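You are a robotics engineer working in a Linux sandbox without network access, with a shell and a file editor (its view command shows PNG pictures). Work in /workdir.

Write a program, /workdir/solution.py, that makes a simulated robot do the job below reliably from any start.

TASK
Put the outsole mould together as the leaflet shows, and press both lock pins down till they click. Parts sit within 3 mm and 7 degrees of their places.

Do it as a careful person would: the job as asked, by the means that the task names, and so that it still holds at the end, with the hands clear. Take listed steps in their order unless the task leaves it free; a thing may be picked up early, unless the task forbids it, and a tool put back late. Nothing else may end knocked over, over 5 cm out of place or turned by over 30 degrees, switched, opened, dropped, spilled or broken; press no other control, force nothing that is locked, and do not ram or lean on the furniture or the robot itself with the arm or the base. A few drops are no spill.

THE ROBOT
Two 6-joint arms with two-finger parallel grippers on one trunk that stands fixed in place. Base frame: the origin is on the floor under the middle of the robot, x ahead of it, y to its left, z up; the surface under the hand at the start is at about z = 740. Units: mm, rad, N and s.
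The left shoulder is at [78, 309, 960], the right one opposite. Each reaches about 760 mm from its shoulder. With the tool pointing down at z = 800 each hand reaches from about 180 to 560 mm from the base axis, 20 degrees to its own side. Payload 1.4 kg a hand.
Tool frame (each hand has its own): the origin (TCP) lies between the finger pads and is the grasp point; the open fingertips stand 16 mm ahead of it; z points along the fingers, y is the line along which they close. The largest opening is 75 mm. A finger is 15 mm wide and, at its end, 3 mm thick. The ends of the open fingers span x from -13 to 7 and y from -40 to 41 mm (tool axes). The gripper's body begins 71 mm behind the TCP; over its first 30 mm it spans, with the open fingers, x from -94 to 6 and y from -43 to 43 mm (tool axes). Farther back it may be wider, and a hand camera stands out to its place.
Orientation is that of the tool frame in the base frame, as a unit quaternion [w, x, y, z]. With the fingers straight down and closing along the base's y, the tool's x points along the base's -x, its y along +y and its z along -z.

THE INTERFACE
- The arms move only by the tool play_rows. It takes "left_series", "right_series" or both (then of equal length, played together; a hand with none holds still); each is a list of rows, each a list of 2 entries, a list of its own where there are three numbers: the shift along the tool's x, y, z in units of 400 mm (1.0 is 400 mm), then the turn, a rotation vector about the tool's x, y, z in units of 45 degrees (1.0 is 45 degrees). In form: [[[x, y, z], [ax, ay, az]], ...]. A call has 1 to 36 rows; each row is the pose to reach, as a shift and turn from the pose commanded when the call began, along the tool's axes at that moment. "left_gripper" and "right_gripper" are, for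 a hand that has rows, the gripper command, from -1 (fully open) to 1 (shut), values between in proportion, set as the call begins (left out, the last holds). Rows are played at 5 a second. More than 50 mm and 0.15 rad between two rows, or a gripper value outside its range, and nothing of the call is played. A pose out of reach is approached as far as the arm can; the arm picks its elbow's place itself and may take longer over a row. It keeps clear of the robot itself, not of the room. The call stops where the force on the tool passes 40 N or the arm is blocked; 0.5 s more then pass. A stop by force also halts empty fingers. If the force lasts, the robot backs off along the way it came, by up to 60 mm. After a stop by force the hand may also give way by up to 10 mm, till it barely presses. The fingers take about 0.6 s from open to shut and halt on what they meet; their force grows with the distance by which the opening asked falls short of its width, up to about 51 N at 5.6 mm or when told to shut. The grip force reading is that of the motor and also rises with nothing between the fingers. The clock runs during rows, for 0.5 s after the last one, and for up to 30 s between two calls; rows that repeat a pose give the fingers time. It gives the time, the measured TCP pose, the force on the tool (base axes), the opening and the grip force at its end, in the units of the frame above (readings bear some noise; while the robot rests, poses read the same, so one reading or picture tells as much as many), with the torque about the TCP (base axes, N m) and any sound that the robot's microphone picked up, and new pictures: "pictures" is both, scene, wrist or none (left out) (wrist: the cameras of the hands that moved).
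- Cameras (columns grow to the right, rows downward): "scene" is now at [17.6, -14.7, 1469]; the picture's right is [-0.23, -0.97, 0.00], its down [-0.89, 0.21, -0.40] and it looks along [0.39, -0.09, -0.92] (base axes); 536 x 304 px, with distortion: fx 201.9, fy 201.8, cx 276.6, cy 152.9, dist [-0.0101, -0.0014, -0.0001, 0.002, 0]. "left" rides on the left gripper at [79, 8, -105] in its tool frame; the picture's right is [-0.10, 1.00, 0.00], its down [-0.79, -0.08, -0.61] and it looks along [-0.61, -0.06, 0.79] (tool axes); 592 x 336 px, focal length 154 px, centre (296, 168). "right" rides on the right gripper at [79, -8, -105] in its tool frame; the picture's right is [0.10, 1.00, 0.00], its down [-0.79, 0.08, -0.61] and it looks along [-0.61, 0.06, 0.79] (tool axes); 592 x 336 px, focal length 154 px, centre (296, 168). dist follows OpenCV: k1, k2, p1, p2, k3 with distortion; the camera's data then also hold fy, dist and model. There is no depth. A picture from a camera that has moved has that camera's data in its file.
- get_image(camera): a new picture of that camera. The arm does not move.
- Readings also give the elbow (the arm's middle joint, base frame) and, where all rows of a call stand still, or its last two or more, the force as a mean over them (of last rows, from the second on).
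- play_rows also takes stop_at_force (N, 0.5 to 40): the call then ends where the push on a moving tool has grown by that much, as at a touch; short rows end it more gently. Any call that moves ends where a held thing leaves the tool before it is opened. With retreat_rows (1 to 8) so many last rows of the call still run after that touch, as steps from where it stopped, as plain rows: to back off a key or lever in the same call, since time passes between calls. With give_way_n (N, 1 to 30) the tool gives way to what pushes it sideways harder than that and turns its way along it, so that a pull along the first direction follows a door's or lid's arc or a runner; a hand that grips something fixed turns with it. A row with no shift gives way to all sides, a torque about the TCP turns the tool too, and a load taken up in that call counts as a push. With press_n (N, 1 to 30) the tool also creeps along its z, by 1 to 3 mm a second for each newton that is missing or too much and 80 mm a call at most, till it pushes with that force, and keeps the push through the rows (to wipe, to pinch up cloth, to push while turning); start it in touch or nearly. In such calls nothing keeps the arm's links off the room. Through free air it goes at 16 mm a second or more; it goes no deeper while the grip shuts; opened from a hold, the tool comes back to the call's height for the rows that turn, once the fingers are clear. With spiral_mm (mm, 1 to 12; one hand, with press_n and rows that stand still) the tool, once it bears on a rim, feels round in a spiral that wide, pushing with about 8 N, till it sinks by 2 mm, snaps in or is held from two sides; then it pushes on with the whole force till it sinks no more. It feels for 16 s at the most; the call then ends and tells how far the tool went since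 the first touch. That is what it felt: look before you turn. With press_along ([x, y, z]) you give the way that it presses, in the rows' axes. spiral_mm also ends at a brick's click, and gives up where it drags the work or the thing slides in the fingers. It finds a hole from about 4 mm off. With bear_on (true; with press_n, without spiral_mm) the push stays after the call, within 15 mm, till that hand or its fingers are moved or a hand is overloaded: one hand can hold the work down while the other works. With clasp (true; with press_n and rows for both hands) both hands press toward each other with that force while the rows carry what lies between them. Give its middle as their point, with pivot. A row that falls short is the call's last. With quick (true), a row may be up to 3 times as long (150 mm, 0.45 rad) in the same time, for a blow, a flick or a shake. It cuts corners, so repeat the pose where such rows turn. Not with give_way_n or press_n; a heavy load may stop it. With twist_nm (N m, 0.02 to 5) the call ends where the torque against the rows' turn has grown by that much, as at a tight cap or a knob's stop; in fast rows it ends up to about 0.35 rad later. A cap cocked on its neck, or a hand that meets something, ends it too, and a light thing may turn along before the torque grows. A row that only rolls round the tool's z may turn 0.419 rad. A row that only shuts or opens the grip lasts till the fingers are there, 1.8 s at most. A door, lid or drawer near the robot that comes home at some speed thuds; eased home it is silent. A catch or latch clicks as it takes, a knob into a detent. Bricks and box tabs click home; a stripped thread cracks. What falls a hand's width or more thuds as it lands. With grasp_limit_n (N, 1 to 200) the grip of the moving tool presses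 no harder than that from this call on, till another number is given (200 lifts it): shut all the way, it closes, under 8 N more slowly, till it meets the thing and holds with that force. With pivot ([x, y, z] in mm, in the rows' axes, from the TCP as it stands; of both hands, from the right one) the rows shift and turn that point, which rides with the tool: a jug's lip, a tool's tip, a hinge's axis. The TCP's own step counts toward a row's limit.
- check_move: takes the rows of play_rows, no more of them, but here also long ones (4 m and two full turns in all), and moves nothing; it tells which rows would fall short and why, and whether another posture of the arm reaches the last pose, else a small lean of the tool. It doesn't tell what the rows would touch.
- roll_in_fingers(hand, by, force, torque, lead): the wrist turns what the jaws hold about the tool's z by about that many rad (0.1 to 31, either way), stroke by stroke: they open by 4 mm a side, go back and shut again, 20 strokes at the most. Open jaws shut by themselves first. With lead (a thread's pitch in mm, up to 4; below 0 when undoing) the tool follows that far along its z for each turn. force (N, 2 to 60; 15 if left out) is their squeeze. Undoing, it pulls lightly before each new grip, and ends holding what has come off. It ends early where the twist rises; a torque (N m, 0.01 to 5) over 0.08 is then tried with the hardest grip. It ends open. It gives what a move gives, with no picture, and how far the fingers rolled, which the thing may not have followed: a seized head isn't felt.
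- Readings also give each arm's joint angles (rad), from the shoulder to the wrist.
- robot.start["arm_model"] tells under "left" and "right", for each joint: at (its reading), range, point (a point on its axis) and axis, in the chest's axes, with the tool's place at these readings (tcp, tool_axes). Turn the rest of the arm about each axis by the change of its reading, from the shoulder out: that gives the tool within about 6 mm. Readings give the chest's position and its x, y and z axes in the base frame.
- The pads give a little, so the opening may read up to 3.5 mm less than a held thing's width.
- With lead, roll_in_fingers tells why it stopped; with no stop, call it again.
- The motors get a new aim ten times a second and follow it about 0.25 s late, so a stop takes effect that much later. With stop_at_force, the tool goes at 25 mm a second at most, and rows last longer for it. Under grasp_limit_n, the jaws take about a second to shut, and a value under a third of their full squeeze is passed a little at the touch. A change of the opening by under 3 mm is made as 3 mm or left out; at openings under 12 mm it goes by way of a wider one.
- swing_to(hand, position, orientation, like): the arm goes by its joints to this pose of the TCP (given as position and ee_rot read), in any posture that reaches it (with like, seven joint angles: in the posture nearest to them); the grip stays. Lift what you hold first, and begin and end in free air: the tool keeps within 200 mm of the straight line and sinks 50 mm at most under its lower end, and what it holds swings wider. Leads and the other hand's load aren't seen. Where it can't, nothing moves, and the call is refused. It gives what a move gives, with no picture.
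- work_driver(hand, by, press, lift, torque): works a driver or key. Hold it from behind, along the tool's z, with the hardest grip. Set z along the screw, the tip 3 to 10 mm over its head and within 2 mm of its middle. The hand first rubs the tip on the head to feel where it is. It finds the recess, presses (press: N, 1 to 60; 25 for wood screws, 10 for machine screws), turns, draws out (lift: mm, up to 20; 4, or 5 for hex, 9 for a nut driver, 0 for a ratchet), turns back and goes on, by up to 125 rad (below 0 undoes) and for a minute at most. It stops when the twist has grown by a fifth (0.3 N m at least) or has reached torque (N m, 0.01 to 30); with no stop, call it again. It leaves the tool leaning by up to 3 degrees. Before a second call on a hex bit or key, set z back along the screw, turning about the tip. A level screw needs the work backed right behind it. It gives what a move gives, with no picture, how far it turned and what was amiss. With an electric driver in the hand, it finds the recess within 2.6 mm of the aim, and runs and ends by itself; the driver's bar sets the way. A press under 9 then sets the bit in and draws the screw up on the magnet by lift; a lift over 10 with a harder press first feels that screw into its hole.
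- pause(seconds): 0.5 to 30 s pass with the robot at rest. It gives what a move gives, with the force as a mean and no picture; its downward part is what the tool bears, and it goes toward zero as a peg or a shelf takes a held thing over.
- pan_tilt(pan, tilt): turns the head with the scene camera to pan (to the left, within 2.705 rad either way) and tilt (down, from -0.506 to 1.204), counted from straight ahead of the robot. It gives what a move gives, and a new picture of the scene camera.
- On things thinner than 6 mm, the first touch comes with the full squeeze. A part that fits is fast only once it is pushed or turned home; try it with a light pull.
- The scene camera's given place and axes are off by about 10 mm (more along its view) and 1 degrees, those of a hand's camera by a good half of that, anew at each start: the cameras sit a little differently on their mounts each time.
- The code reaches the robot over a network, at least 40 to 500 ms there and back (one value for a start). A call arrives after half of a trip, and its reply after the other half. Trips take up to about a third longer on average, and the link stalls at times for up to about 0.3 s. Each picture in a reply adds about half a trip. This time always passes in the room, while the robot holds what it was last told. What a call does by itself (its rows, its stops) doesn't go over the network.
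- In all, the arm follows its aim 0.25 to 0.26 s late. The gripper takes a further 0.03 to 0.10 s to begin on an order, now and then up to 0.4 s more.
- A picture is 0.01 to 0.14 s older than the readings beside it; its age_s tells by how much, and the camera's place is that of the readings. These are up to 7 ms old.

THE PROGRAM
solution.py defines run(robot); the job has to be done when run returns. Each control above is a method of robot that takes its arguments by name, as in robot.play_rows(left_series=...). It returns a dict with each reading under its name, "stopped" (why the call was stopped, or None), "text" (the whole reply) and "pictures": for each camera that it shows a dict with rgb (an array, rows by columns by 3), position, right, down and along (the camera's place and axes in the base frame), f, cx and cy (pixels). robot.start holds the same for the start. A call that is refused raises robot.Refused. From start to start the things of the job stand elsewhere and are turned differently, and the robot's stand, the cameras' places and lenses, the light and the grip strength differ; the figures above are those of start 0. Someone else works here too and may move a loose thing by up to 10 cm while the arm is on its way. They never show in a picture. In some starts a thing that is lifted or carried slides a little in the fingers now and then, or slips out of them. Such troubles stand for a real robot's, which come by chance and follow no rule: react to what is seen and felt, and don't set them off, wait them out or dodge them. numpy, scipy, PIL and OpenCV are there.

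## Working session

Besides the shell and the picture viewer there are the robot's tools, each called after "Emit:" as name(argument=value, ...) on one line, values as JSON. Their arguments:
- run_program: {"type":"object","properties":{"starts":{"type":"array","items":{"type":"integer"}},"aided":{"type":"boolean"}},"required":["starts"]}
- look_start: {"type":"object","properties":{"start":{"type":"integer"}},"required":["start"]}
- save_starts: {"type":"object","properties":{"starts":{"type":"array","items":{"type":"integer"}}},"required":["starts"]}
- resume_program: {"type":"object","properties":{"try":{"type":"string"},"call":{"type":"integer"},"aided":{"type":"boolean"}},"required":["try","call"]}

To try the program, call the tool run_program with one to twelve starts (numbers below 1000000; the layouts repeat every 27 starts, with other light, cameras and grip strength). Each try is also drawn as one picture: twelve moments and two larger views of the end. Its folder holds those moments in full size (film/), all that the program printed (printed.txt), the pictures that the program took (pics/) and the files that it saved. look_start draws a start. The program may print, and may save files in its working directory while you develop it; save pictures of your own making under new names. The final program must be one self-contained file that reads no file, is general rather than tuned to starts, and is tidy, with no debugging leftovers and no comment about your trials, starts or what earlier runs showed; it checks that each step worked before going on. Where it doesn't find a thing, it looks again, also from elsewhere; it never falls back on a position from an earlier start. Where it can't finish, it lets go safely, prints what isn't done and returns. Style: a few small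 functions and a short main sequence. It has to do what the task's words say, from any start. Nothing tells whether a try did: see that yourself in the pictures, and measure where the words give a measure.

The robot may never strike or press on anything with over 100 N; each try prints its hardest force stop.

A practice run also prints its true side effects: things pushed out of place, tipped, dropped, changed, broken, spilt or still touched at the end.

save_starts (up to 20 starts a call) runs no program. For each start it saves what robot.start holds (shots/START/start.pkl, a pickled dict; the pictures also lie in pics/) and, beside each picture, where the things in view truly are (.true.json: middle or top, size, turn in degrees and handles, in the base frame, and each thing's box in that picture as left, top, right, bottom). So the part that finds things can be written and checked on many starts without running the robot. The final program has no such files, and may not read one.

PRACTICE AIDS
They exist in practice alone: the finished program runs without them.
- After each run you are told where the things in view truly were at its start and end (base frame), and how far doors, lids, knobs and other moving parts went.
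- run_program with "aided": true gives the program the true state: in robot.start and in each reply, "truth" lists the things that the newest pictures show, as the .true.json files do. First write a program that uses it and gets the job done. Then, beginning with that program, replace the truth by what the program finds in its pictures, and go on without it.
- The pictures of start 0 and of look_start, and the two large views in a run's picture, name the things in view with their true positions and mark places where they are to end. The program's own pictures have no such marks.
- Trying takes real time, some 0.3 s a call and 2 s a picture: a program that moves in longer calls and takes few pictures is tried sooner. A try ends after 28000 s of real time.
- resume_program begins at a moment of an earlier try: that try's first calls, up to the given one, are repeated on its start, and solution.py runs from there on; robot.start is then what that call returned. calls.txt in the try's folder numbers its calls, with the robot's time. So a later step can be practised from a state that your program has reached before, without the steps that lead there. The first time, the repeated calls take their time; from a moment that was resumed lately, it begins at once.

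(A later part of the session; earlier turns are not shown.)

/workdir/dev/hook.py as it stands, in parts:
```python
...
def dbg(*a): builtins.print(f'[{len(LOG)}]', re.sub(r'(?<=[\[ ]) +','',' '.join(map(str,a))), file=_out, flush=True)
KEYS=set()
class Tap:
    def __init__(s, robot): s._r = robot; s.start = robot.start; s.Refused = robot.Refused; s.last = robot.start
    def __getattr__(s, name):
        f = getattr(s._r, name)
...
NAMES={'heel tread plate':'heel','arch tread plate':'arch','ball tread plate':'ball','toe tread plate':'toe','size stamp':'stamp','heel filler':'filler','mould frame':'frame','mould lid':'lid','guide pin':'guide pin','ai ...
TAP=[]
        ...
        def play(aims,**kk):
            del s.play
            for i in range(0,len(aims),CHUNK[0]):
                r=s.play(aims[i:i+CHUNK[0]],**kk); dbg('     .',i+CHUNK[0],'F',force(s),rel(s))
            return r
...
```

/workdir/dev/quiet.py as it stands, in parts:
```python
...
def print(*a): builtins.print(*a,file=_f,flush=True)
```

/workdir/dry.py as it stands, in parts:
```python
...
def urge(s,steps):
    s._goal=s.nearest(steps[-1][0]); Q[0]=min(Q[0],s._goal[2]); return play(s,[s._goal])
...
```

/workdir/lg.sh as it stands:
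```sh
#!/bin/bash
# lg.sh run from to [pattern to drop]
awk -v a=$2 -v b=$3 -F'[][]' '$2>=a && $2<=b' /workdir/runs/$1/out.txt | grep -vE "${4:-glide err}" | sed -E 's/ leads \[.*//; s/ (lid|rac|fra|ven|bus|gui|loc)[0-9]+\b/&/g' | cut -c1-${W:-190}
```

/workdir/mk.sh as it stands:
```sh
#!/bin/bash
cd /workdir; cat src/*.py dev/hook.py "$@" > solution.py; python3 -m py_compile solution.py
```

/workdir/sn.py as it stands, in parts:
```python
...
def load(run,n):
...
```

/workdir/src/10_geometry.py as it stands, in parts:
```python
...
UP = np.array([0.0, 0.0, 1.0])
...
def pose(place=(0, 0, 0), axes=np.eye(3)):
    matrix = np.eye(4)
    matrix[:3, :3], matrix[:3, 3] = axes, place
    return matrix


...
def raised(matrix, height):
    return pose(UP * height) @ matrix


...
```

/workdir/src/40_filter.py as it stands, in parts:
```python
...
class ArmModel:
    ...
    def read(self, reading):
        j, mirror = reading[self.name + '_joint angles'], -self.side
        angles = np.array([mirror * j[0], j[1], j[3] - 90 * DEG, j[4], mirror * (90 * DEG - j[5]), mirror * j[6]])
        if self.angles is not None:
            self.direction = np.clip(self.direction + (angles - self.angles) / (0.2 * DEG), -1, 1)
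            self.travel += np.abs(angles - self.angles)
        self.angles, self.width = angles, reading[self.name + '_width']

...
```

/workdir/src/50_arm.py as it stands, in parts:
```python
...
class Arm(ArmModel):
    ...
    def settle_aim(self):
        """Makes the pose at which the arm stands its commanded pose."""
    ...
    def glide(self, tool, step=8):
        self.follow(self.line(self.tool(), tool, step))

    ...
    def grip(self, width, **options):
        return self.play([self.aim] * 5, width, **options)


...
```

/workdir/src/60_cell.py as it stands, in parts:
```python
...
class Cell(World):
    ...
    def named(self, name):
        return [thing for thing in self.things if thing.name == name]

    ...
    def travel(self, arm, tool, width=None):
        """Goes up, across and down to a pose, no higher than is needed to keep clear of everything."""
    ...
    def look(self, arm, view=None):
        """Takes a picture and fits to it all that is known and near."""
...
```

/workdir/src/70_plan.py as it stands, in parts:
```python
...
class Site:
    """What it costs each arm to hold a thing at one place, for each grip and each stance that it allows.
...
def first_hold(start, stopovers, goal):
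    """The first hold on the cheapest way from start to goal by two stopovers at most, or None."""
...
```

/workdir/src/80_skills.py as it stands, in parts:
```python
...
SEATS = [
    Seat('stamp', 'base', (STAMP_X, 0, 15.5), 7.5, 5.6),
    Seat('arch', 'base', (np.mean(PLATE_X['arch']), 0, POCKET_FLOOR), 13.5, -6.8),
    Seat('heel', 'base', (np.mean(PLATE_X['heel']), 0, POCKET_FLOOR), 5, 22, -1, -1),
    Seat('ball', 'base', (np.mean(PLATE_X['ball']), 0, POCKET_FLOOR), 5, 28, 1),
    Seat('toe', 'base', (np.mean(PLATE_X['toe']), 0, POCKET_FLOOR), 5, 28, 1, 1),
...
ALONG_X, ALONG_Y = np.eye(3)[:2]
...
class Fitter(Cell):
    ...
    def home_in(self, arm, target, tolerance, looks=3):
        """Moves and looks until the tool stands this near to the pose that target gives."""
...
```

```bash
cd /workdir && W=260 ./lg.sh 032_start2 0 140 "glide err" | cut -c1-260
```

```text
[1] KEYS {'left_ee_rot', 'chest axes', 'left_joint angles', 'right_ee_rot', 'right_grasp_force', 'stopped', 'right_position', 'chest position', 'text', 'right_torque', 'right_elbow', 'truth', 'right_width', 'left_elbow', 'left_position', 'left_grasp_force', 'p
[2] KEYS {'left_mean force', 'right_mean force'}
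[2] look l [-169. 66. 68.] inn [-1.3 0.7 -0.5] bas82 rac81 ven43 bus55 gui47 fra3 lid46 q3 -0.2 | 
[2]  recognise [-157. 78. 0.] lock pin@-19:0.49 lock pin@-103:0.29 lock pin@-2:0.21 -> None
[4] look l [-164. 90. 67.] inn [1.6 0.1 -0.6] bas46 rac85 lid16 q3 -0.4 | 
[4]  recognise [-161. 75. 0.] lock pin@-72:0.72 lock pin@-88:0.31 lock pin@-47:0.30 -> lock pin [-188.7 28.5 10.1] yaw 55.0 up [32.9 46.9] true err [-1.2 0.9 0. ] yaw 148 tilt 90
[4] == plan lock pin [-186. 26.9 10.1] yaw 104.1 up [30. 48.8] true err [-0.1 0.3 0. ] yaw 148 tilt 90 | l c15.0 w7 p15/15 y58/90 o19 tilt0.00 -> None [-210. -218. 10.] 3.9s
[6] look l [-174. 40. 55.] inn [0.2 -0.3 1. ] bas76 rac87 ven58 ven14 bus66 gui50 fra1 lid58 loc53 q3 -0.2 | 
[8] look l [-176. 42. 37.] inn [0.6 -0.2 -0.6] bas79 rac92 ven61 ven17 bus68 gui50 fra6 lid53 loc49 q3 -0.2 | 
[10] look l [-177. 43. 19.] inn [-0. -0.1 0.3] bas80 rac95 ven43 ven11 bus63 gui56 fra5 lid62 loc69 q3 -0.2 | 
[11]  grip 0 moved [-1.9 1.3 -0.3] w 6.6 T [-178.5 43.8 18.4]
[12] look l [-178. 44. 19.] inn [0. 0.5 0.2] bas79 rac95 ven56 ven25 bus69 gui62 fra9 lid62 loc80 q3 -0.2 | lock pin [-188.2 28.6 10.1] up [30. 48.8] yaw -172.4 err [-1.3 0. 0.1]
[14] look l [-179. 44. 47.] inn [0.2 -0.5 -1.7] bas75 rac80 ven67 ven13 bus77 gui62 fra2 lid59 loc73 q3 -0.2 | lock pin [-188.9 28. 38.3] up [30. 48.8] yaw -100.9 err [-1. 0.4 0.1]
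[17] look l [-210. -201. 38.] inn [0.1 0.5 0.4] bas82 rac86 loc61 fra9 lid57 loc50 q3 1.0 | lock pin [-210.3 -220. 29.1] up [-0.6 57.3] yaw -34.3 err [0.1 -1. 0.9]
[18] KEYS {'left hand out of reach, approached as far as the arm can'}
[18]  urge lag [-0.4 -2.6 18.8] [-0.4 -0.4 0.7] F [0.4 -0.4 2.6] lock pin [-210.1 -220.2 27.5] up [-0.7 57.3] yaw -42.8 err [-0.8 -0.2 0.2] lid[495 111 805]t0 vent[495 54 800]t0 vent[495 178 800]t0
[20]  grip 14.6 moved [-0.1 0.3 0.3] w 14.6 T [-210.4 -201.7 36.3]
[23] look l [-211. -201. 67.] inn [-0.2 -0.9 -0. ] bas79 rac82 loc69 fra4 lid67 loc30 q3 1.0 | 
[25] look l [-121. -187. 53.] inn [1.4 -0.8 -0.8] rac77 lid8 loc28 q3 0.5 | 
[25]  recognise [-150. -210. 0.] lock pin@-132:0.63 lock pin@-130:0.43 lock pin@136:0.34 -> lock pin [-113.2 -248. 10.1] yaw 135.0 up [-40.5 40.5] true err [0.6 -3.1 0. ] yaw 226 tilt 90
[25] == plan lock pin [-113. -248.7 10.1] yaw -44.4 up [-40.3 40.7] true err [0.9 -3.7 0. ] yaw 226 tilt 90 | l c11.0 w20 p-25/65 y135/44 o32 tilt-0.00 -> lock pin [119. -1. 33.] 0.3s
[27] look l [-153. -210. 55.] inn [-0.7 0.5 1.4] bas87 rac0 ven51 bus69 fra0 lid57 loc2 loc73 q3 0.6 | 
[29] look l [-152. -209. 37.] inn [0. 0.3 0.4] bas93 rac0 ven38 bus64 fra1 lid58 loc66 q3 0.6 | 
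[31] look l [-152. -208. 19.] inn [0.1 0.8 -0.6] bas98 rac11 ven32 bus40 fra5 lid56 loc63 q3 0.6 | 
[32]  grip 0 moved [-0.3 -0.1 -0.3] w 18.6 T [-152.1 -207.9 18.8]
[33] look l [-152. -207. 18.] inn [0.5 0.9 -0.7] bas96 rac22 ven31 bus26 fra6 lid59 loc6 loc74 q3 0.6 | lock pin [-112.5 -246.7 9.6] up [-41.4 39.6] yaw -100.2 err [0.8 -2.3 -0.6]
[35] look l [-152. -207. 48.] inn [1. 0.4 -0. ] bas89 rac16 ven53 bus70 fra2 lid67 loc7 loc83 q3 0.6 | lock pin [-113.4 -245.9 39.3] up [-41.5 39.5] yaw -82.4 err [1.8 -1.6 -0.1]
[35] == feel lock pin [0.7 0.7] 4 0 goal [118.8 -1. 32.8]
[37] look l [106. -4. 140.] inn [0.2 -0.4 0.7] bas60 ven57 gui60 sta54 toe50 lid54 loc68 q3 0.5 | lock pin [107.6 1.5 84.9] up [3.8 1.4] yaw 45.3 err [0.4 1.3 -0.1]
[40] look l [113. -9. 125.] inn [0.3 -0.6 -0.7] bas76 ven55 gui63 toe53 arc78 fra0 lid44 loc67 q3 0.5 | lock pin [116.1 -3.5 69.8] up [2.7 1.8] yaw 45.0 err [0.3 0.5 -0.2]
[45] look l [114. -8. 116.] inn [0.3 -0.1 0.3] bas70 ven49 gui69 toe55 arc79 fra0 lid43 loc56 q3 0.5 | lock pin [117.4 -3. 61.2] up [2.4 1.6] yaw 44.8 err [0.4 0.9 -0.8]
[46]  urge lag [-1. -1.8 -7.3] [-1.1 0.4 0. ] F [-1.5 -0.5 1. ] lock pin [118.1 -3.1 48.6] up [3.2 3. ] yaw 44.8 err [0.5 -0.5 -0.5] lid[495 111 805]t0 vent[495 54 800]t0 pin[496 -9 820]t4
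[47]  urge lag [0.3 -1.5 -6.2] [-0.5 0.6 0.1] F [1.8 1.2 3.8] lock pin [118.5 -2.9 46.5] up [0.8 -0. ] yaw 44.9 err [0.6 0.1 -1.5] lid[495 111 805]t0 vent[495 54 800]t0 pin[494 -8 819]t1
[48]  urge lag [1.2 -1.4 -3.9] [-0.4 0.1 -0.2] F [2.2 3.1 2.7] lock pin [120. -2.7 30.5] up [0.3 -0.2] yaw 44.6 err [1.8 -0.8 -1.5] lid[495 111 805]t0 vent[495 54 800]t0 pin[495 -8 803]t1
[50] look l [113. -7. 86.] inn [-0.3 1.2 -0.1] bas62 ven35 gui43 toe67 arc69 fra45 lid49 loc69 q3 0.6 | lock pin [119.1 0.3 31.6] up [0.1 -1. ] yaw 44.6 err [0.9 1.8 -0.4]
[50] == sunk True [0.3 1.2 -1.2] true err [0.9 1.8 -0.4] yaw 213 tilt 1
[51] == out lock pin [119.4 1.2 84.9] up [-0.1 -1.2] yaw 44.7 err [0.1 0.5 0.9] lid[497 110 805]t0 vent[497 52 800]t0 pin[497 -9 855]t4
[51] == feel lock pin [0.7 0.7] 4 0 goal [118.8 -1. 32.8]
[54] look l [111. -6. 125.] inn [-2.1 0.1 -1.6] bas58 ven26 gui56 toe55 arc80 fra3 lid38 loc63 q3 0.5 | lock pin [114.7 -1.1 69.4] up [2. 2.1] yaw 45.0 err [-1.5 0. -0.6]
[57] look l [116. -8. 116.] inn [0.5 -0.9 -0. ] bas54 ven33 gui50 toe57 arc81 fra7 lid38 loc54 q3 0.5 | lock pin [118.8 -3. 60.8] up [2.4 1.4] yaw 44.9 err [-1.2 -0.2 -1.2]
[58]  urge lag [-0.6 -2.9 -4. ] [-0.9 0.5 -0.1] F [-0.9 -2.2 4.2] lock pin [118.4 -4.2 52. ] up [3.2 2.8] yaw 44.7 err [-1.1 -1.7 -2.1] lid[497 110 805]t0 vent[497 51 800]t0 pin[496 -11 825]t3
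[59]  urge lag [-1.4 -3.3 -8. ] [-1.2 0.7 0.1] F [1.8 1.9 2.1] lock pin [116.7 -5.5 44.7] up [0.9 0.6] yaw 44.9 err [-1.1 -1.1 -2.4] lid[496 110 805]t0 vent[495 52 800]t0 pin[493 -8 818]t2
[60]  urge lag [-1.5 -2.6 -7.3] [-1. 0.4 0. ] F [1.7 3.6 2.5] lock pin [116.9 -4.6 25.2] up [0.6 0.4] yaw 44.9 err [-1.1 -2.3 -2.8] lid[496 110 805]t0 vent[495 52 800]t0 pin[495 -8 799]t2
[62] look l [111. -8. 83.] inn [-0.3 1.5 1.2] bas67 ven42 gui64 toe59 arc71 fra42 lid48 loc68 q3 0.5 | lock pin [116.2 -1.4 27.3] up [0.7 -0.2] yaw 44.8 err [-1.7 0.5 -0.7]
[62] == sunk True [-2.6 -0.4 -5.5] true err [-1.7 0.5 -0.7] yaw 213 tilt 2
[63] == out lock pin [116.5 0.1 81.8] up [0.5 -0.3] yaw 44.8 err [-2.5 2. 0.8] lid[496 110 805]t0 vent[495 52 800]t0 pin[495 -9 852]t2
[63] == feel lock pin [0.7 0.7] 4 0 goal [118.8 -1. 32.9]
[66] look l [111. -8. 126.] inn [-1.6 -0.5 -0.2] bas69 ven48 gui79 sta0 toe55 arc83 fra0 lid43 loc61 q3 0.4 | lock pin [113.7 -3.6 71. ] up [2.4 2.2] yaw 45.4 err [-2.2 -0.4 -0. ]
[71] look l [116. -9. 116.] inn [0.4 -0.8 0.6] bas65 ven48 gui75 toe51 arc77 fra1 lid42 loc63 q3 0.4 | lock pin [118.5 -4.1 61. ] up [2.5 1.8] yaw 44.8 err [-2.4 -1.1 -0.1]
[75] look l [116. -7. 117.] inn [-0.1 -0.6 -0.7] bas63 ven54 gui66 toe57 arc82 fra1 lid46 loc67 q3 0.4 | lock pin [118.2 -3. 61.2] up [2.5 1.7] yaw 44.7 err [-2.7 -1.1 0.2]
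[76]  urge lag [-2.3 -4.5 -9.9] [-1.6 0.8 -0.1] F [-1.9 -2.4 1.5] lock pin [116.4 -6.4 46.1] up [3.6 3.5] yaw 44.7 err [-1.9 -2.5 -1. ] lid[496 110 805]t0 vent[495 52 800]t0 pin[495 -10 818]t4
[77]  urge lag [-1.9 -3.8 -8.4] [-1. 0.8 -0.2] F [1.1 -1.4 2.6] lock pin [116.2 -5.8 44.3] up [1. 0.5] yaw 44.6 err [-1.6 -2.6 -1.7] lid[496 111 805]t0 vent[495 52 800]t0 pin[494 -8 817]t2
[78]  urge lag [-2.2 -2.9 -9.4] [-1.4 0.7 -0. ] F [1.9 1.2 3.1] lock pin [115.9 -5.3 22.7] up [0.9 0.9] yaw 44.8 err [-1.9 -2.8 -2.3] lid[496 111 805]t0 vent[495 52 800]t0 pin[495 -8 796]t1
[80] look l [112. -7. 80.] inn [0. 2.3 0. ] bas72 ven29 gui67 toe70 arc68 fra47 lid42 loc77 q3 0.5 | lock pin [116.7 -1.3 24.6] up [0.6 0.1] yaw 44.6 err [-1.2 0.8 -0.4]
[80] == sunk True [-2.2 -0.3 -8.2] true err [-1.2 0.8 -0.4] yaw 213 tilt 1
[81]  grip 26.6 moved [-0.1 0.1 0. ] w 26.6 T [112.2 -7.1 80.1]
[84] look l [111. -8. 109.] inn [-0.3 -1.7 -0.1] bas47 ven0 gui38 toe57 arc79 fra6 lid30 loc33 q3 0.5 | 
[86] look l [131. 20. 127.] inn [2. 0.8 -0.5] bas53 ven0 gui60 sta100 toe94 arc82 fra9 lid22 loc61 q3 -0.5 | 
[86] == seated True lock pin [116.8 -1.5 27.4] yaw 44.8 up [0.8 0.3] true err [-2.1 -1.3 2.4] yaw 210 tilt 1
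[86] == press lock pin [116.8 -1.5 27.4] yaw 44.8 up [0.8 0.3] true err [-2.1 -1.3 2.4] yaw 210 tilt 1
[89] look l [118. -1. 130.] inn [1. -0.7 -0.5] bas68 ven0 gui46 sta100 toe96 fra6 lid30 loc67 q3 -0.5 | 
[92] look l [118. -2. 112.] inn [0.3 0.2 0.6] bas66 ven0 gui56 sta82 toe96 arc90 fra7 lid34 loc60 q3 -0.4 | 
[93]  urge lag [0.9 -0.7 -0.7] [-0.4 -0.1 -0.1] F [0.3 -0.2 5.3] T [118.5 -2.8 103.9] lid[497 110 805]t0 pin[497 -9 796]t1
[94]  urge lag [0.1 -2.1 -1. ] [-0.4 -0.1 -0. ] F [1.3 3.3 7.4] T [117.7 -4.1 103.7] lid[497 110 805]t0 pin[497 -9 796]t1
[95]  urge lag [-0.7 -4.3 -3.8] [-1.3 0.2 -0.1] F [-3. -3.9 11.5] T [116.9 -6.3 100.9] lid[497 110 805]t0 pin[496 -9 796]t2
[96]  urge lag [-2.3 -6.9 -6.2] [-1.7 0.4 -0.2] F [-1.4 -2.8 11.1] T [115.3 -9. 98.4] lid[497 110 805]t0 pin[496 -8 794]t4
[97]  urge lag [-2.3 -7.4 -7.2] [-2.1 0.5 -0.1] F [-1.9 -2.8 14.7] T [115.3 -9.5 97.5] lid[497 110 805]t0 pin[496 -8 794]t4
[98]  urge lag [-2.3 -8.6 -8.9] [-2.4 0.5 -0.1] F [0. 0. 18.] T [115.3 -10.7 95.7] lid[497 111 805]t0 pin[496 -8 794]t4
[99]  urge lag [-1.1 -11.8 -12.7] [-3. 0.6 -0.4] F [0.7 0.7 21.9] T [116.5 -13.9 91.9] lid[497 111 805]t0 pin[496 -8 792]t5
[100] SOUND heard: snap
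[100] KEYS {'heard'}
[101] TROUBLE the left arm was stopped: None
[101] == recover 0.0
[105] look l [116. -5. 109.] inn [-2.8 1.2 0.2] bas70 ven0 gui75 sta90 toe92 arc91 fra4 lid35 loc19 q3 -0.4 | 
[105] == plan lock pin [-209.7 -219.8 24.5] yaw -81.6 up [-1.9 57.2] true err [-1. 8.1 12.7] yaw 182 tilt 90 | l c8.1 w20 p-38/56 y92/74 o32 tilt-0.01 -> lock pin [-121. -0. 33.] 0.1s
[107] look l [-212. -155. 63.] inn [-0.1 0.7 -1.5] bas64 rac88 bus0 fra8 lid48 loc37 q3 -0.2 | 
[107] TROUBLE the lock pin is not where it was
[107] p)
 CHECK[13]=(0,state(c)); pin_trials(c,SEATS[13],3); CHECK[14]=(len(LOG),state(c)); pin_trials(c,SEATS[14],3); c.park(c.arm)
```

```bash
cd /workdir && cat > dev/e9.py <<'E'
def tr():
    t=TAP[0].last.get('truth') or []
    return ' '.join(f"{x['name'].split()[0][:2]+x['name'].split()[-1][:1]}{np.int32(x['centre'])-(400,0,740)}t{x['tilt']}" for x in (t['things'] if isinstance(t,dict) else t) if NAMES.get(x['name']) in ('vent','bush','lid','guide pin') and x['centre'][1]<260)
def wiggle(c):
    lid=c.named('lid')[0]; hold=first_hold(Site(c,lid,lid.pose),[],Site(c,lid,lid.pose,SEATS[9])); arm=hold.arm
    tool=lambda h:raised(lid.pose@hold.grip,h)
    c.travel(arm,tool(35),hold.opening); c.look(arm); dbg('WW',tr()); c.home_in(arm,lambda:tool(18),1.5); c.home_in(arm,lambda:tool(0),1.2,2); dbg('WW',tr())
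    arm.grip(0,pictures='both'); dbg('WW grip',tr()); T=arm.tool()
    for f in (2,4,7,10):
        for way in (ALONG_X,-ALONG_X,ALONG_Y,-ALONG_Y):
            arm.urge([(T,0*UP,2),(T,f*way-UP,4)]); arm.play([arm.aim],pictures='wrist'); dbg('WW',f,way[:2],tr())
    arm.urge([(T,0*UP,3)]); arm.settle_aim(); arm.grip(25,pictures='both'); dbg('WW open',tr()); arm.glide(raised(arm.tool(),40)); c.look(arm); dbg('WW',tr())
E
X=dev/e9.py python3 res.py 031_start2 13 "wiggle(c)"
python3 - <<'E'
import pickle,re,collections
for r in ('031_start2','031_start5','032_start2'):
    st,L=pickle.load(open(f'/workdir/runs/{r}/log.pkl','rb'))
    for i,l in enumerate(L):
        for line in l[2].get('text','').split('\n'):
            if 'reach' in line or 'heard' in line: print(r,i+1,line[:300])
E
```

```text
resume 031_start2 at call 323
032_start2 18 left hand out of reach, approached as far as the arm can: row 2 (row 2: the arm would meet the robot's body; short by 7.0 mm and 0.0 rad)
032_start2 100 heard: snap
```

Emit:
resume_program(try="031_start2", call=323, aided=true)

```text
start 2: the program ran to its end; ended at 772 s after 45 calls; force stops 0; side effects: md lid is still touched; picture: runs/037_start2/film.png
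truly, at the start (base frame, mm): heel tread plate middle [327.0, -238.0, 752.0], turned 88.0 degrees; arch tread plate middle [425.0, -214.0, 747.0], turned -75.0 degrees; ball tread plate middle [515.0, -224.0, 747.0], turned 112.0 degrees; toe tread plate middle [489.0, -101.0, 747.0], turned -133.0 degrees; size stamp middle [595.0, -74.0, 750.0], turned 149.0 degrees; heel filler middle [609.0, -196.0, 745.0], turned -7.0 degrees; mould frame middle [377.0, 0.0, 751.0], turned 79.0 degrees; mould lid middle [478.0, 348.0, 755.0], turned 1.0 degrees; guide pin middle [567.0, 435.0, 782.0], turned -90.0 degrees; air vent middle [353.0, 435.0, 776.0], turned -90.0 degrees; air vent middle [319.0, 435.0, 776.0], turned -90.0 degrees; pouring bush middle [393.0, 435.0, 779.0], turned -90.0 degrees; lock pin middle [274.0, 246.0, 750.0], turned 136.0 degrees; lock pin middle [550.0, 280.0, 750.0], turned 58.0 degrees; mould leaflet middle [731.0, 49.0, 873.0], turned -90.0 degrees
truly, at the end (base frame, mm): heel tread plate middle [327.0, -238.0, 752.0], turned 88.0 degrees; arch tread plate middle [425.0, -214.0, 747.0], turned -75.0 degrees; ball tread plate middle [515.0, -224.0, 747.0], turned 112.0 degrees; toe tread plate middle [489.0, -101.0, 747.0], turned -133.0 degrees; size stamp middle [595.0, -74.0, 750.0], turned 149.0 degrees; heel filler middle [609.0, -196.0, 745.0], turned -7.0 degrees; mould frame middle [496.0, 110.0, 779.0], turned -90.0 degrees; mould lid middle [490.0, 113.0, 830.0], turned -90.0 degrees; air vent middle [489.0, 55.0, 824.0], turned -149.0 degrees; air vent middle [489.0, 180.0, 826.0], turned -135.0 degrees; pouring bush middle [489.0, 149.0, 829.0], turned -121.0 degrees; lock pin middle [274.0, 246.0, 750.0], turned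 136.0 degrees; lock pin middle [550.0, 280.0, 750.0], turned 58.0 degrees; mould leaflet middle [731.0, 49.0, 873.0], turned -90.0 degrees
```

```bash
cd /workdir && grep WW runs/037_start2/out.txt; grep -E "grip|TROUB" runs/037_start2/out.txt | cut -c1-150
```

```text
[2] WW mol[95 111 65]t0 gup[96 205 40]t3 aiv[95 54 60]t0 gup[96 17 40]t3 aiv[95 178 60]t0 pob[95 148 63]t0
[7] WW mol[95 111 65]t0 gup[96 205 40]t3 aiv[95 54 60]t0 gup[96 17 40]t3 aiv[95 178 60]t0 pob[95 148 63]t0
[8] WW grip mol[95 112 65]t0 gup[97 205 40]t3 aiv[95 54 60]t0 gup[96 17 40]t3 aiv[95 178 60]t0 pob[95 148 63]t0
[10] WW 2 [1. 0.] mol[95 112 65]t0 gup[97 205 40]t3 aiv[95 54 60]t0 gup[96 17 40]t3 aiv[95 178 60]t0 pob[95 148 63]t0
[12] WW 2 [-1. -0.] mol[95 112 65]t0 gup[97 205 40]t3 aiv[95 54 60]t0 gup[96 17 40]t3 aiv[95 178 60]t0 pob[95 148 63]t0
[14] WW 2 [0. 1.] mol[96 112 65]t0 gup[97 205 40]t3 aiv[96 54 60]t0 gup[96 17 40]t3 aiv[96 178 60]t0 pob[96 148 63]t0
[16] WW 2 [-0. -1.] mol[96 112 65]t0 gup[97 205 40]t3 aiv[96 54 60]t0 gup[96 17 40]t3 aiv[96 178 60]t0 pob[95 148 63]t0
[18] WW 4 [1. 0.] mol[95 111 65]t0 gup[97 205 40]t3 aiv[95 53 60]t0 gup[96 17 40]t3 aiv[95 177 60]t0 pob[95 147 63]t0
[20] WW 4 [-1. -0.] mol[95 112 65]t0 gup[96 205 40]t3 aiv[96 54 60]t0 gup[96 17 40]t3 aiv[95 178 60]t0 pob[95 148 63]t0
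[22] WW 4 [0. 1.] mol[98 111 65]t1 gup[98 205 40]t3 aiv[98 54 61]t1 gup[98 17 40]t3 aiv[98 178 60]t1 pob[98 148 64]t1
[24] WW 4 [-0. -1.] mol[95 111 65]t0 gup[96 205 40]t3 aiv[95 54 60]t0 gup[96 17 40]t3 aiv[95 178 60]t0 pob[95 148 63]t0
[26] WW 7 [1. 0.] mol[96 108 66]t1 gup[97 203 40]t3 aiv[96 50 62]t1 gup[97 15 40]t3 aiv[96 174 61]t1 pob[96 144 64]t1
[28] WW 7 [-1. -0.] mol[96 112 65]t0 gup[96 205 40]t3 aiv[96 54 60]t0 gup[97 17 40]t3 aiv[96 178 60]t0 pob[96 148 63]t0
[30] WW 7 [0. 1.] mol[99 111 65]t1 gup[98 204 40]t3 aiv[99 53 61]t1 gup[98 16 40]t3 aiv[99 177 61]t1 pob[99 147 64]t1
[32] WW 7 [-0. -1.] mol[95 111 65]t0 gup[96 204 40]t3 aiv[95 53 61]t0 gup[96 17 40]t3 aiv[95 178 60]t0 pob[95 147 63]t0
[34] WW 10 [1. 0.] mol[96 108 66]t1 gup[97 203 40]t3 aiv[96 50 62]t1 gup[97 15 40]t3 aiv[96 174 61]t1 pob[96 144 64]t1
[36] WW 10 [-1. -0.] mol[96 112 66]t0 gup[97 205 40]t3 aiv[96 54 61]t0 gup[97 17 40]t3 aiv[95 179 61]t0 pob[95 148 64]t0
[38] WW 10 [0. 1.] mol[99 111 65]t0 gup[98 204 40]t4 aiv[99 53 60]t0 gup[98 16 40]t4 aiv[99 177 60]t0 pob[99 147 63]t0
[40] WW 10 [-0. -1.] mol[94 111 65]t0 gup[96 204 40]t4 aiv[94 53 60]t0 gup[96 16 40]t4 aiv[94 177 60]t0 pob[94 147 63]t0
[43] WW open mol[94 111 65]t0 gup[96 204 40]t3 aiv[94 53 60]t0 gup[96 16 40]t3 aiv[94 177 60]t0 pob[94 147 63]t0
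[45] WW mol[90 113 90]t2 aiv[89 55 84]t2 aiv[89 180 86]t2 pob[89 149 89]t2
[8]  grip 0 moved [0.6 0.3 0. ] w 37.6 T [3.7 -4.4 85. ] leads [-3 -15 -10 -6 -6 -7 5 11 8 5 6 7]
[8] WW grip mol[95 112 65]t0 gup[97 205 40]t3 aiv[95 54 60]t0 gup[96 17 40]t3 aiv[95 178 60]t0 pob[95 148 63]t0
[43]  grip 25 moved [0. 0. 0.] w 37.6 T [4.5 -5.4 84.9] leads [-3 -15 -10 -6 -6 -7 5 11 8 5 6 7]
```

```bash
cd /workdir && cat dev/e8.py; for r in 033 034 035 036; do echo == $r; grep -v KEYS runs/${r}_start2/out.txt | grep -vE "glide|  urge" | cut -c1-200 | head -24; done
```

```text
def T(o): return ' '.join(f"{x['name'][:1]}{x['name'][-3:]}{np.int32(x['centre'])}t{x['tilt']}y{x['yaw']:.0f}" for x in o['truth'] if x['name'] in('air vent','mould lid','lock pin','guide pin','mould frame') and x['centre'][1]<150)
def main(robot):
    last=[robot.start]
    def P(tag,d=(0,0,0),n=3,**k):
        q=last[0]['left_ee_rot']; R=Rotation.from_quat(np.roll(q,-1)).as_matrix()
        o=robot.play_rows(left_series=[[list(R.T@np.array(d)*(i+1)/n/400),[0,0,0]] for i in range(n)],**k); last[0]=o
        builtins.print(tag,np.round(np.array(o['left_position'])%100,1),np.int32(o['left_wrist_force']),re.sub(' +',' ',T(o)),*[x for x in o['text'].split('\n') if 'heard' in x]); return o
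    def pin(): return np.array([x['centre'] for x in last[0]['truth'] if x['name']=='lock pin' and x['centre'][1]<150][0])
    P('pic',pictures='both')
    exec(EXP)
EXP='''
for k in range(6): P('side',(0.7,-0.3,0))
for k in range(7): P('back',(-2.5,1,0))
for k in range(7): P('side',(2.5,-1,0))
'''
== 033
== 034
== 035
== 036
```

```bash
cd /workdir && for r in 033 034 035 036; do echo == $r; head -c 2600 runs/${r}_start2/printed.txt | cut -c1-230 | head -12; done
```

```text
== 033
pic 861.8 18.6 54.2 [-0.4, 0.2, 0.6] [('rame', [496.0, 110.0, 779.0], 0, -90.0), (' lid', [496.0, 111.0, 805.0], 0, -91.0), ('vent', [495.0, 52.0, 800.0], 0, -147.0), (' pin', [496.0, 16.0, 780.0], 3, -124.0), (' pin', [495.0, -8.
wait 865.7 18.6 54.0 [-0.1, 0.2, 0.1] [('rame', [496.0, 110.0, 779.0], 0, -90.0), (' lid', [496.0, 111.0, 805.0], 0, -91.0), ('vent', [495.0, 52.0, 800.0], 0, -147.0), (' pin', [496.0, 16.0, 780.0], 3, -124.0), (' pin', [495.0, -8
14 867.0 18.6 33.0 [0.6, -0.6, 0.3] [('rame', [496.0, 110.0, 779.0], 0, -90.0), (' lid', [496.0, 111.0, 805.0], 0, -91.0), ('vent', [495.0, 52.0, 800.0], 0, -147.0), (' pin', [496.0, 16.0, 780.0], 3, -124.0), (' pin', [495.0, -8.0
17 868.2 19.2 12.9 [-0.1, -0.4, -0.6] [('rame', [496.0, 110.0, 779.0], 0, -90.0), (' lid', [496.0, 111.0, 805.0], 0, -91.0), ('vent', [495.0, 52.0, 800.0], 0, -147.0), (' pin', [496.0, 16.0, 780.0], 3, -124.0), (' pin', [495.0, -8
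20 870.3 20.2 0.1 [0.4, 0.7, 1.0] [('rame', [496.0, 110.0, 779.0], 0, -90.0), (' lid', [497.0, 110.0, 805.0], 0, -90.0), ('vent', [501.0, 52.0, 803.0], 31, -142.0), (' pin', [497.0, 16.0, 780.0], 0, -128.0), (' pin', [497.0, -9.0,
23 871.6 23.2 0.0 [-0.3, 0.0, -0.1] [('rame', [496.0, 110.0, 779.0], 0, -90.0), (' lid', [497.0, 110.0, 805.0], 0, -90.0), ('vent', [501.0, 52.0, 803.0], 31, -142.0), (' pin', [497.0, 16.0, 780.0], 0, -128.0), (' pin', [497.0, -9.
26.6 872.9 26.2 0.1 [0.2, 0.2, 1.0] [('rame', [496.0, 110.0, 779.0], 0, -90.0), (' lid', [497.0, 110.0, 805.0], 0, -90.0), ('vent', [501.0, 52.0, 803.0], 31, -142.0), (' pin', [497.0, 16.0, 780.0], 0, -128.0), (' pin', [497.0, -9.
== 034
pic 18.6 [491.7, -13.3, 838.3] [0.7, 0.2, 0.4] moullid[496 111 805]t0 air ent[495  52 800]t0 guidpin[496  16 780]t3 lockpin[495  -8 796]t1
up 18.6 [491.8, -13.3, 838.9] [0.3, 0.2, -2.5] moullid[496 111 805]t0 air ent[495  52 800]t0 guidpin[496  16 780]t3 lockpin[495  -8 796]t1
up 18.6 [491.7, -13.2, 844.4] [-0.7, -0.5, -3.7] moullid[496 111 805]t0 air ent[495  52 800]t0 guidpin[496  16 780]t3 lockpin[495  -8 802]t1
up 18.6 [491.4, -13.1, 851.9] [1.2, -1.1, -4.6] moullid[496 111 805]t0 air ent[495  52 800]t0 guidpin[496  16 780]t3 lockpin[495  -8 809]t1
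open 26.6 [490.1, -12.2, 849.5] [0.3, -0.8, -2.8] moullid[497 110 805]t0 air ent[485  34 805]t91 guidpin[497  16 780]t0 lockpin[497  -9 796]t1
wait 26.6 [490.2, -12.2, 849.7] [1.3, -1.2, -3.0] moullid[497 110 805]t0 air ent[485  34 805]t91 guidpin[497  16 780]t0 lockpin[497  -9 796]t1
== 035
pic 18.6 [491.7, -13.3, 838.3] [0.7, 0.2, 0.4] moullid[496 111 805]t0 air ent[495  52 800]t0 guidpin[496  16 780]t3 lockpin[495  -8 796]t1
side 18.6 [492.5, -13.0, 837.9] [-3.7, 2.2, 2.1] moullid[496 110 805]t0 air ent[496  50 803]t23 guidpin[497  16 780]t0 lockpin[496  -9 796]t2
side 18.6 [493.0, -13.1, 837.5] [-6.6, 4.1, 4.6] moullid[496 110 805]t0 air ent[496  50 803]t23 guidpin[497  16 780]t0 lockpin[496  -9 796]t2
side 18.6 [493.5, -13.7, 837.4] [-7.6, 5.9, 5.9] moullid[496 110 805]t0 air ent[496  50 803]t23 guidpin[497  16 780]t0 lockpin[497  -9 796]t1
open 26.6 [495.4, -15.3, 838.3] [-4.0, 2.5, 2.3] moullid[496 110 805]t0 air ent[496  50 803]t23 guidpin[497  16 780]t0 lockpin[497  -9 796]t1
wait 26.6 [495.5, -15.4, 838.3] [-3.5, 2.8, 1.9] moullid[496 110 805]t0 air ent[496  50 803]t23 guidpin[497  16 780]t0 lockpin[497  -9 796]t1
== 036
pic [91.7 86.7 38.3] [0 0 0] mame[496 110 779]t0y-90 mlid[496 111 805]t0y-91 aent[495 52 800]t0y-147 gpin[496 16 780]t3y-124 lpin[495 -8 796]t1y123
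side [91.8 86.8 38.2] [-1  0  0] mame[496 110 779]t0y-90 mlid[496 111 805]t0y-91 aent[495 52 800]t0y-147 gpin[496 16 780]t3y-124 lpin[495 -8 796]t1y123
side [91.9 86.8 38.2] [-2  1  1] mame[496 110 779]t0y-90 mlid[496 111 805]t0y-91 aent[495 52 800]t0y-147 gpin[496 16 780]t3y-124 lpin[495 -8 796]t1y123
side [91.9 86.8 38.2] [-2  2  0] mame[496 110 779]t0y-90 mlid[496 111 805]t0y-91 aent[495 52 800]t0y-147 gpin[496 16 780]t3y-124 lpin[495 -8 796]t1y123
side [92.1 86.8 38.2] [-3  1  1] mame[496 110 779]t0y-90 mlid[496 111 805]t0y-91 aent[495 52 800]t0y-147 gpin[496 16 780]t3y-124 lpin[495 -8 796]t1y123
side [91.6 85.8 37.9] [-3  1  1] mame[496 110 779]t0y-90 mlid[496 111 805]t0y-91 aent[496 52 800]t0y-147 gpin[496 16 780]t3y-124 lpin[495 -8 796]t1y123
side [92.8 86.9 37.8] [-4  3  2] mame[497 110 779]t0y-90 mlid[497 110 805]t0y-90 aent[512 52 805]t90y-92 gpin[497 16 780]t0y-121 lpin[496 -9 796]t2y123
back [92.5 86.1 38.2] [-1  0  1] mame[497 110 779]t0y-90 mlid[497 110 805]t0y-90 aent[512 52 805]t90y-92 gpin[497 16 780]t0y-121 lpin[496 -9 796]t2y123
back [92.4 86.3 38.3] [2 0 0] mame[497 110 779]t0y-90 mlid[497 110 805]t0y-90 aent[512 52 805]t90y-92 gpin[497 16 780]t0y-121 lpin[496 -9 796]t2y123
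back [91.8 86.4 38.5] [ 3 -2 -2] mame[497 110 779]t0y-90 mlid[497 110 805]t0y-90 aent[512 52 805]t90y-92 gpin[497 16 780]t0y-121 lpin[496 -9 796]t3y123
back [90.9 86.  38.5] [ 6 -5 -5] mame[497 110 779]t0y-90 mlid[497 110 805]t0y-90 aent[511 52 805]t90y-92 gpin[497 16 780]t0y-121 lpin[496 -9 796]t3y123
back [89.7 85.8 38.9] [ 9 -6 -6] mame[496 110 779]t0y-90 mlid[497 110 805]t0y-90 aent[511 52 805]t90y-93 gpin[497 16 780]t0y-121 lpin[496 -9 796]t4y123
```

```bash
cd /workdir && cat > dev/e10.py <<'E'
def T(o): return ' '.join(f"{x['name'][:1]}{x['name'][-3:]}{np.int32(x['centre'])%100}t{x['tilt']}"+(f"y{x['yaw']:.0f}" if 'lid' in x['name'] else '') for x in o['truth'] if x['name'] in('air vent','mould lid','lock pin','guide pin') and x['centre'][1]<210)
def main(robot):
    last=[robot.start]; prev=['']
    def P(tag,d=(0,0,0),n=2,always=False,**k):
        q=last[0]['left_ee_rot']; R=Rotation.from_quat(np.roll(q,-1)).as_matrix()
        o=robot.play_rows(left_series=[[list(R.T@np.array(d)*(i+1)/n/400),[0,0,0]] for i in range(n)],**k); last[0]=o
        s=re.sub(' +',' ',T(o))
        if s!=prev[0] or always: dbg(tag,np.round(np.array(o['left_position'])%100,1),np.int32(o['left_wrist_force']),s,*[x for x in o['text'].split('\n') if 'heard' in x])
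        prev[0]=s; return o
    def get(name): return [x for x in last[0]['truth'] if x['name']==name and x['centre'][1]<100][0]
    P('pic',pictures='both')
    def lift():
        for k in range(30):
            if get('lock pin')['centre'][2]>=811: break
            P('up',(0,0,3))
    def drop():
        P('before',always=True); P('open',n=5,left_gripper=0.35,always=True); P('wait',n=3,always=True); P('shut',n=6,left_gripper=1,always=True)
    for way,tilt in (((0.8,-0.5,0),0),((-0.8,0,0),1),((-0.8,0,0),2),((0,0.8,0),2),((-0.8,0,0),3)):
        lift()
        for k in range(40):
            if get('guide pin')['tilt']==tilt or tilt and get('guide pin')['tilt']>tilt: break
            P('side',way)
        drop()
        if any(x['tilt']>9 for x in last[0]['truth'] if x['name']=='air vent'): break
E
./mk.sh dev/e10.py
```

```text
(no output)
```

Emit:
resume_program(try="032_start2", call=403, aided=true)

```text
start 2: the program ran to its end; ended at 929 s after 57 calls; force stops 0; side effects: md lock0 is still touched; picture: runs/038_start2/film.png
truly, at the start (base frame, mm): heel tread plate middle [327.0, -238.0, 752.0], turned 88.0 degrees; arch tread plate middle [425.0, -214.0, 747.0], turned -75.0 degrees; ball tread plate middle [515.0, -224.0, 747.0], turned 112.0 degrees; toe tread plate middle [489.0, -101.0, 747.0], turned -133.0 degrees; size stamp middle [595.0, -74.0, 750.0], turned 149.0 degrees; heel filler middle [609.0, -196.0, 745.0], turned -7.0 degrees; mould frame middle [377.0, 0.0, 751.0], turned 79.0 degrees; mould lid middle [478.0, 348.0, 755.0], turned 1.0 degrees; guide pin middle [567.0, 435.0, 782.0], turned -90.0 degrees; air vent middle [353.0, 435.0, 776.0], turned -90.0 degrees; air vent middle [319.0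, 435.0, 776.0], turned -90.0 degrees; pouring bush middle [393.0, 435.0, 779.0], turned -90.0 degrees; lock pin middle [274.0, 246.0, 750.0], turned 136.0 degrees; lock pin middle [550.0, 280.0, 750.0], turned 58.0 degrees; mould leaflet middle [731.0, 49.0, 873.0], turned -90.0 degrees
truly, at the end (base frame, mm): heel tread plate middle [327.0, -238.0, 752.0], turned 88.0 degrees; arch tread plate middle [425.0, -214.0, 747.0], turned -75.0 degrees; ball tread plate middle [515.0, -224.0, 747.0], turned 112.0 degrees; toe tread plate middle [489.0, -101.0, 747.0], turned -133.0 degrees; size stamp middle [595.0, -74.0, 750.0], turned 149.0 degrees; heel filler middle [609.0, -196.0, 745.0], turned -7.0 degrees; mould frame middle [496.0, 110.0, 779.0], turned -90.0 degrees; mould lid middle [497.0, 109.0, 805.0], turned -90.0 degrees; air vent middle [497.0, 65.0, 805.0], turned 169.0 degrees; guide pin middle [497.0, 16.0, 780.0], turned -123.0 degrees; lock pin middle [496.0, -10.0, 800.0], turned 123.0 degrees; lock pin middle [300.0, 320.0, 750.0], turned 92.0 degrees; mould leaflet middle [731.0, 49.0, 873.0], turned -90.0 degrees
```

```bash
cd /workdir && grep -v KEYS runs/038_start2/out.txt | cut -c1-220
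```

```text
[1] pic [91.7 86.7 38.3] [0 0 0] mlid[96 11 5]t0y-91 aent[95 52 0]t0 gpin[96 16 80]t3 lpin[95 92 96]t1
[4] up [91.2 86. 39.4] [2 -1 -5] mlid[96 11 5]t0y-91 aent[95 52 0]t0 gpin[96 16 80]t3 lpin[95 92 97]t1
[5] up [91.5 86.5 43.9] [1 -1 -3] mlid[96 11 5]t0y-91 aent[95 52 0]t0 gpin[96 16 80]t3 lpin[95 92 1]t1
[6] up [91.6 86.9 45.3] [4 -3 -5] mlid[96 11 5]t0y-91 aent[95 52 0]t0 gpin[96 16 80]t3 lpin[95 92 2]t1
[7] up [91.4 86.5 48.8] [2 -2 -4] mlid[96 11 5]t0y-91 aent[95 52 0]t0 gpin[96 16 80]t3 lpin[95 92 6]t1
[8] up [90.8 85.5 52.4] [3 -2 -5] mlid[96 11 5]t0y-91 aent[95 52 0]t0 gpin[96 16 80]t3 lpin[95 92 9]t1
[9] up [90.8 86.1 55.6] [0 0 -3] mlid[96 11 5]t0y-91 aent[95 52 0]t0 gpin[96 16 80]t3 lpin[95 92 13]t1
[14] side [91.8 86.5 55.5] [-1 1 -1] mlid[96 11 5]t0y-91 aent[96 52 0]t0 gpin[96 16 80]t3 lpin[95 92 13]t1
[15] side [92.6 86. 55.9] [-2 2 -1] mlid[96 11 5]t0y-91 aent[96 52 0]t0 gpin[96 16 80]t3 lpin[95 91 14]t1
[18] side [93.3 85.8 56.2] [-3 1 0] mlid[96 11 5]t0y-91 aent[96 52 0]t0 gpin[96 16 80]t3 lpin[96 91 14]t1
[19] side [94.1 85.3 57. ] [-3 2 0] mlid[97 11 5]t0y-91 aent[96 52 0]t0 gpin[96 16 80]t2 lpin[97 91 15]t1
[20] side [94. 84.9 57.1] [-2 2 0] mlid[97 11 5]t0y-91 aent[96 52 0]t0 gpin[96 16 80]t2 lpin[97 90 15]t1
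[21] side [94.3 85.1 57. ] [-3 3 0] mlid[97 11 5]t0y-91 aent[96 52 0]t0 gpin[96 16 80]t2 lpin[97 90 15]t2
[22] side [95.4 84.2 56.8] [-4 2 0] mlid[97 10 5]t0y-90 aent[97 52 0]t0 gpin[97 16 80]t0 lpin[98 90 15]t2
[23] before [95.4 84.2 56.8] [-5 3 0] mlid[97 10 5]t0y-90 aent[97 52 0]t0 gpin[97 16 80]t0 lpin[98 90 15]t2
[24] open [95.3 83.8 57. ] [-3 2 1] mlid[97 10 5]t0y-90 aent[97 52 0]t0 gpin[97 16 80]t0 lpin[98 90 13]t2
[25] wait [95.4 84. 57.1] [-2 3 0] mlid[97 10 5]t0y-90 aent[97 52 0]t0 gpin[97 16 80]t0 lpin[98 90 13]t2
[26] shut [95.5 84.1 57.2] [-4 2 0] mlid[97 10 5]t0y-90 aent[97 52 0]t0 gpin[97 16 80]t0 lpin[98 90 13]t2
[35] side [94.2 82.7 57.3] [1 -1 0] mlid[97 10 5]t0y-90 aent[97 52 0]t0 gpin[97 16 80]t0 lpin[97 90 13]t2
[47] side [91.8 81.9 58.5] [4 -2 0] mlid[97 10 5]t0y-90 aent[97 52 0]t0 gpin[97 16 80]t0 lpin[97 90 14]t2
[48] side [90.4 82.7 59.4] [4 -3 0] mlid[97 10 5]t0y-90 aent[97 52 0]t0 gpin[97 16 80]t0 lpin[96 90 14]t2
[49] side [89.7 82.6 59.6] [4 -1 0] mlid[97 10 5]t0y-91 aent[96 52 0]t0 gpin[97 16 80]t1 lpin[95 90 15]t2
[50] before [89.6 82.5 59.6] [3 -1 0] mlid[97 10 5]t0y-91 aent[96 52 0]t0 gpin[97 16 80]t1 lpin[95 90 15]t2
[51] open [87.3 80.1 58.8] [4 -1 -1] mlid[97 10 5]t0y-91 aent[96 52 0]t0 gpin[97 16 80]t0 lpin[95 90 12]t5
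[52] wait [87.2 80.1 58.8] [3 -2 -1] mlid[97 10 5]t0y-91 aent[96 52 0]t0 gpin[97 16 80]t0 lpin[94 90 12]t5
[53] shut [88. 81.8 58.8] [3 -1 0] mlid[96 9 5]t0y-91 aent[96 51 0]t0 gpin[96 16 80]t3 lpin[93 90 12]t5
[54] before [88. 81.9 58.8] [4 -1 0] mlid[96 9 5]t0y-91 aent[96 51 0]t0 gpin[96 16 80]t3 lpin[93 90 12]t5
[55] open [87.9 82.2 58.6] [3 -1 -1] mlid[97 9 5]t0y-90 aent[97 65 5]t90 gpin[97 16 80]t0 lpin[97 90 0]t2
[56] wait [87.9 82.2 58.6] [3 0 -1] mlid[97 9 5]t0y-90 aent[97 65 5]t90 gpin[97 16 80]t0 lpin[97 90 0]t2
[57] shut [88.1 82.6 58.6] [2 -1 0] mlid[97 9 5]t0y-90 aent[97 65 5]t90 gpin[97 16 80]t0 lpin[96 90 0]t4
```

```bash
cd /workdir && python3 - <<'E'
s=open('dev/e10.py').read()
s=s[:s.index("    for way,tilt in")]+'''    lift()
    for k in range(40):
        if get('guide pin')['tilt']<=1: break
        P('side',(0.8,-0.5,0))
    for k in range(14):
        g=get('lock pin')['centre']; P('down',(0.8*(496.5-g[0]),0.8*(-9.5-g[1]),-3),always=True)
    for k in range(16): P('up',(0,0,5),always=True)
'''
open('dev/e10.py','w').write(s)
E
./mk.sh dev/e10.py
```

```text
(no output)
```

Emit:
resume_program(try="032_start2", call=403, aided=true)

```text
start 2: the program ran to its end; ended at 916 s after 51 calls; force stops 0; side effects: md lock0 is still touched; picture: runs/039_start2/film.png
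truly, at the start (base frame, mm): heel tread plate middle [327.0, -238.0, 752.0], turned 88.0 degrees; arch tread plate middle [425.0, -214.0, 747.0], turned -75.0 degrees; ball tread plate middle [515.0, -224.0, 747.0], turned 112.0 degrees; toe tread plate middle [489.0, -101.0, 747.0], turned -133.0 degrees; size stamp middle [595.0, -74.0, 750.0], turned 149.0 degrees; heel filler middle [609.0, -196.0, 745.0], turned -7.0 degrees; mould frame middle [377.0, 0.0, 751.0], turned 79.0 degrees; mould lid middle [478.0, 348.0, 755.0], turned 1.0 degrees; guide pin middle [567.0, 435.0, 782.0], turned -90.0 degrees; air vent middle [353.0, 435.0, 776.0], turned -90.0 degrees; air vent middle [319.0, 435.0, 776.0], turned -90.0 degrees; pouring bush middle [393.0, 435.0, 779.0], turned -90.0 degrees; lock pin middle [274.0, 246.0, 750.0], turned 136.0 degrees; lock pin middle [550.0, 280.0, 750.0], turned 58.0 degrees; mould leaflet middle [731.0, 49.0, 873.0], turned -90.0 degrees
truly, at the end (base frame, mm): heel tread plate middle [327.0, -238.0, 752.0], turned 88.0 degrees; arch tread plate middle [425.0, -214.0, 747.0], turned -75.0 degrees; ball tread plate middle [515.0, -224.0, 747.0], turned 112.0 degrees; toe tread plate middle [489.0, -101.0, 747.0], turned -133.0 degrees; size stamp middle [595.0, -74.0, 750.0], turned 149.0 degrees; heel filler middle [609.0, -196.0, 745.0], turned -7.0 degrees; mould frame middle [496.0, 110.0, 779.0], turned -90.0 degrees; mould lid middle [496.0, 111.0, 805.0], turned -91.0 degrees; air vent middle [495.0, 53.0, 800.0], turned -147.0 degrees; guide pin middle [496.0, 16.0, 780.0], turned -124.0 degrees; lock pin middle [489.0, -5.0, 844.0], turned 123.0 degrees; lock pin middle [300.0, 320.0, 750.0], turned 92.0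 degrees; mould leaflet middle [731.0, 49.0, 873.0], turned -90.0 degrees
```

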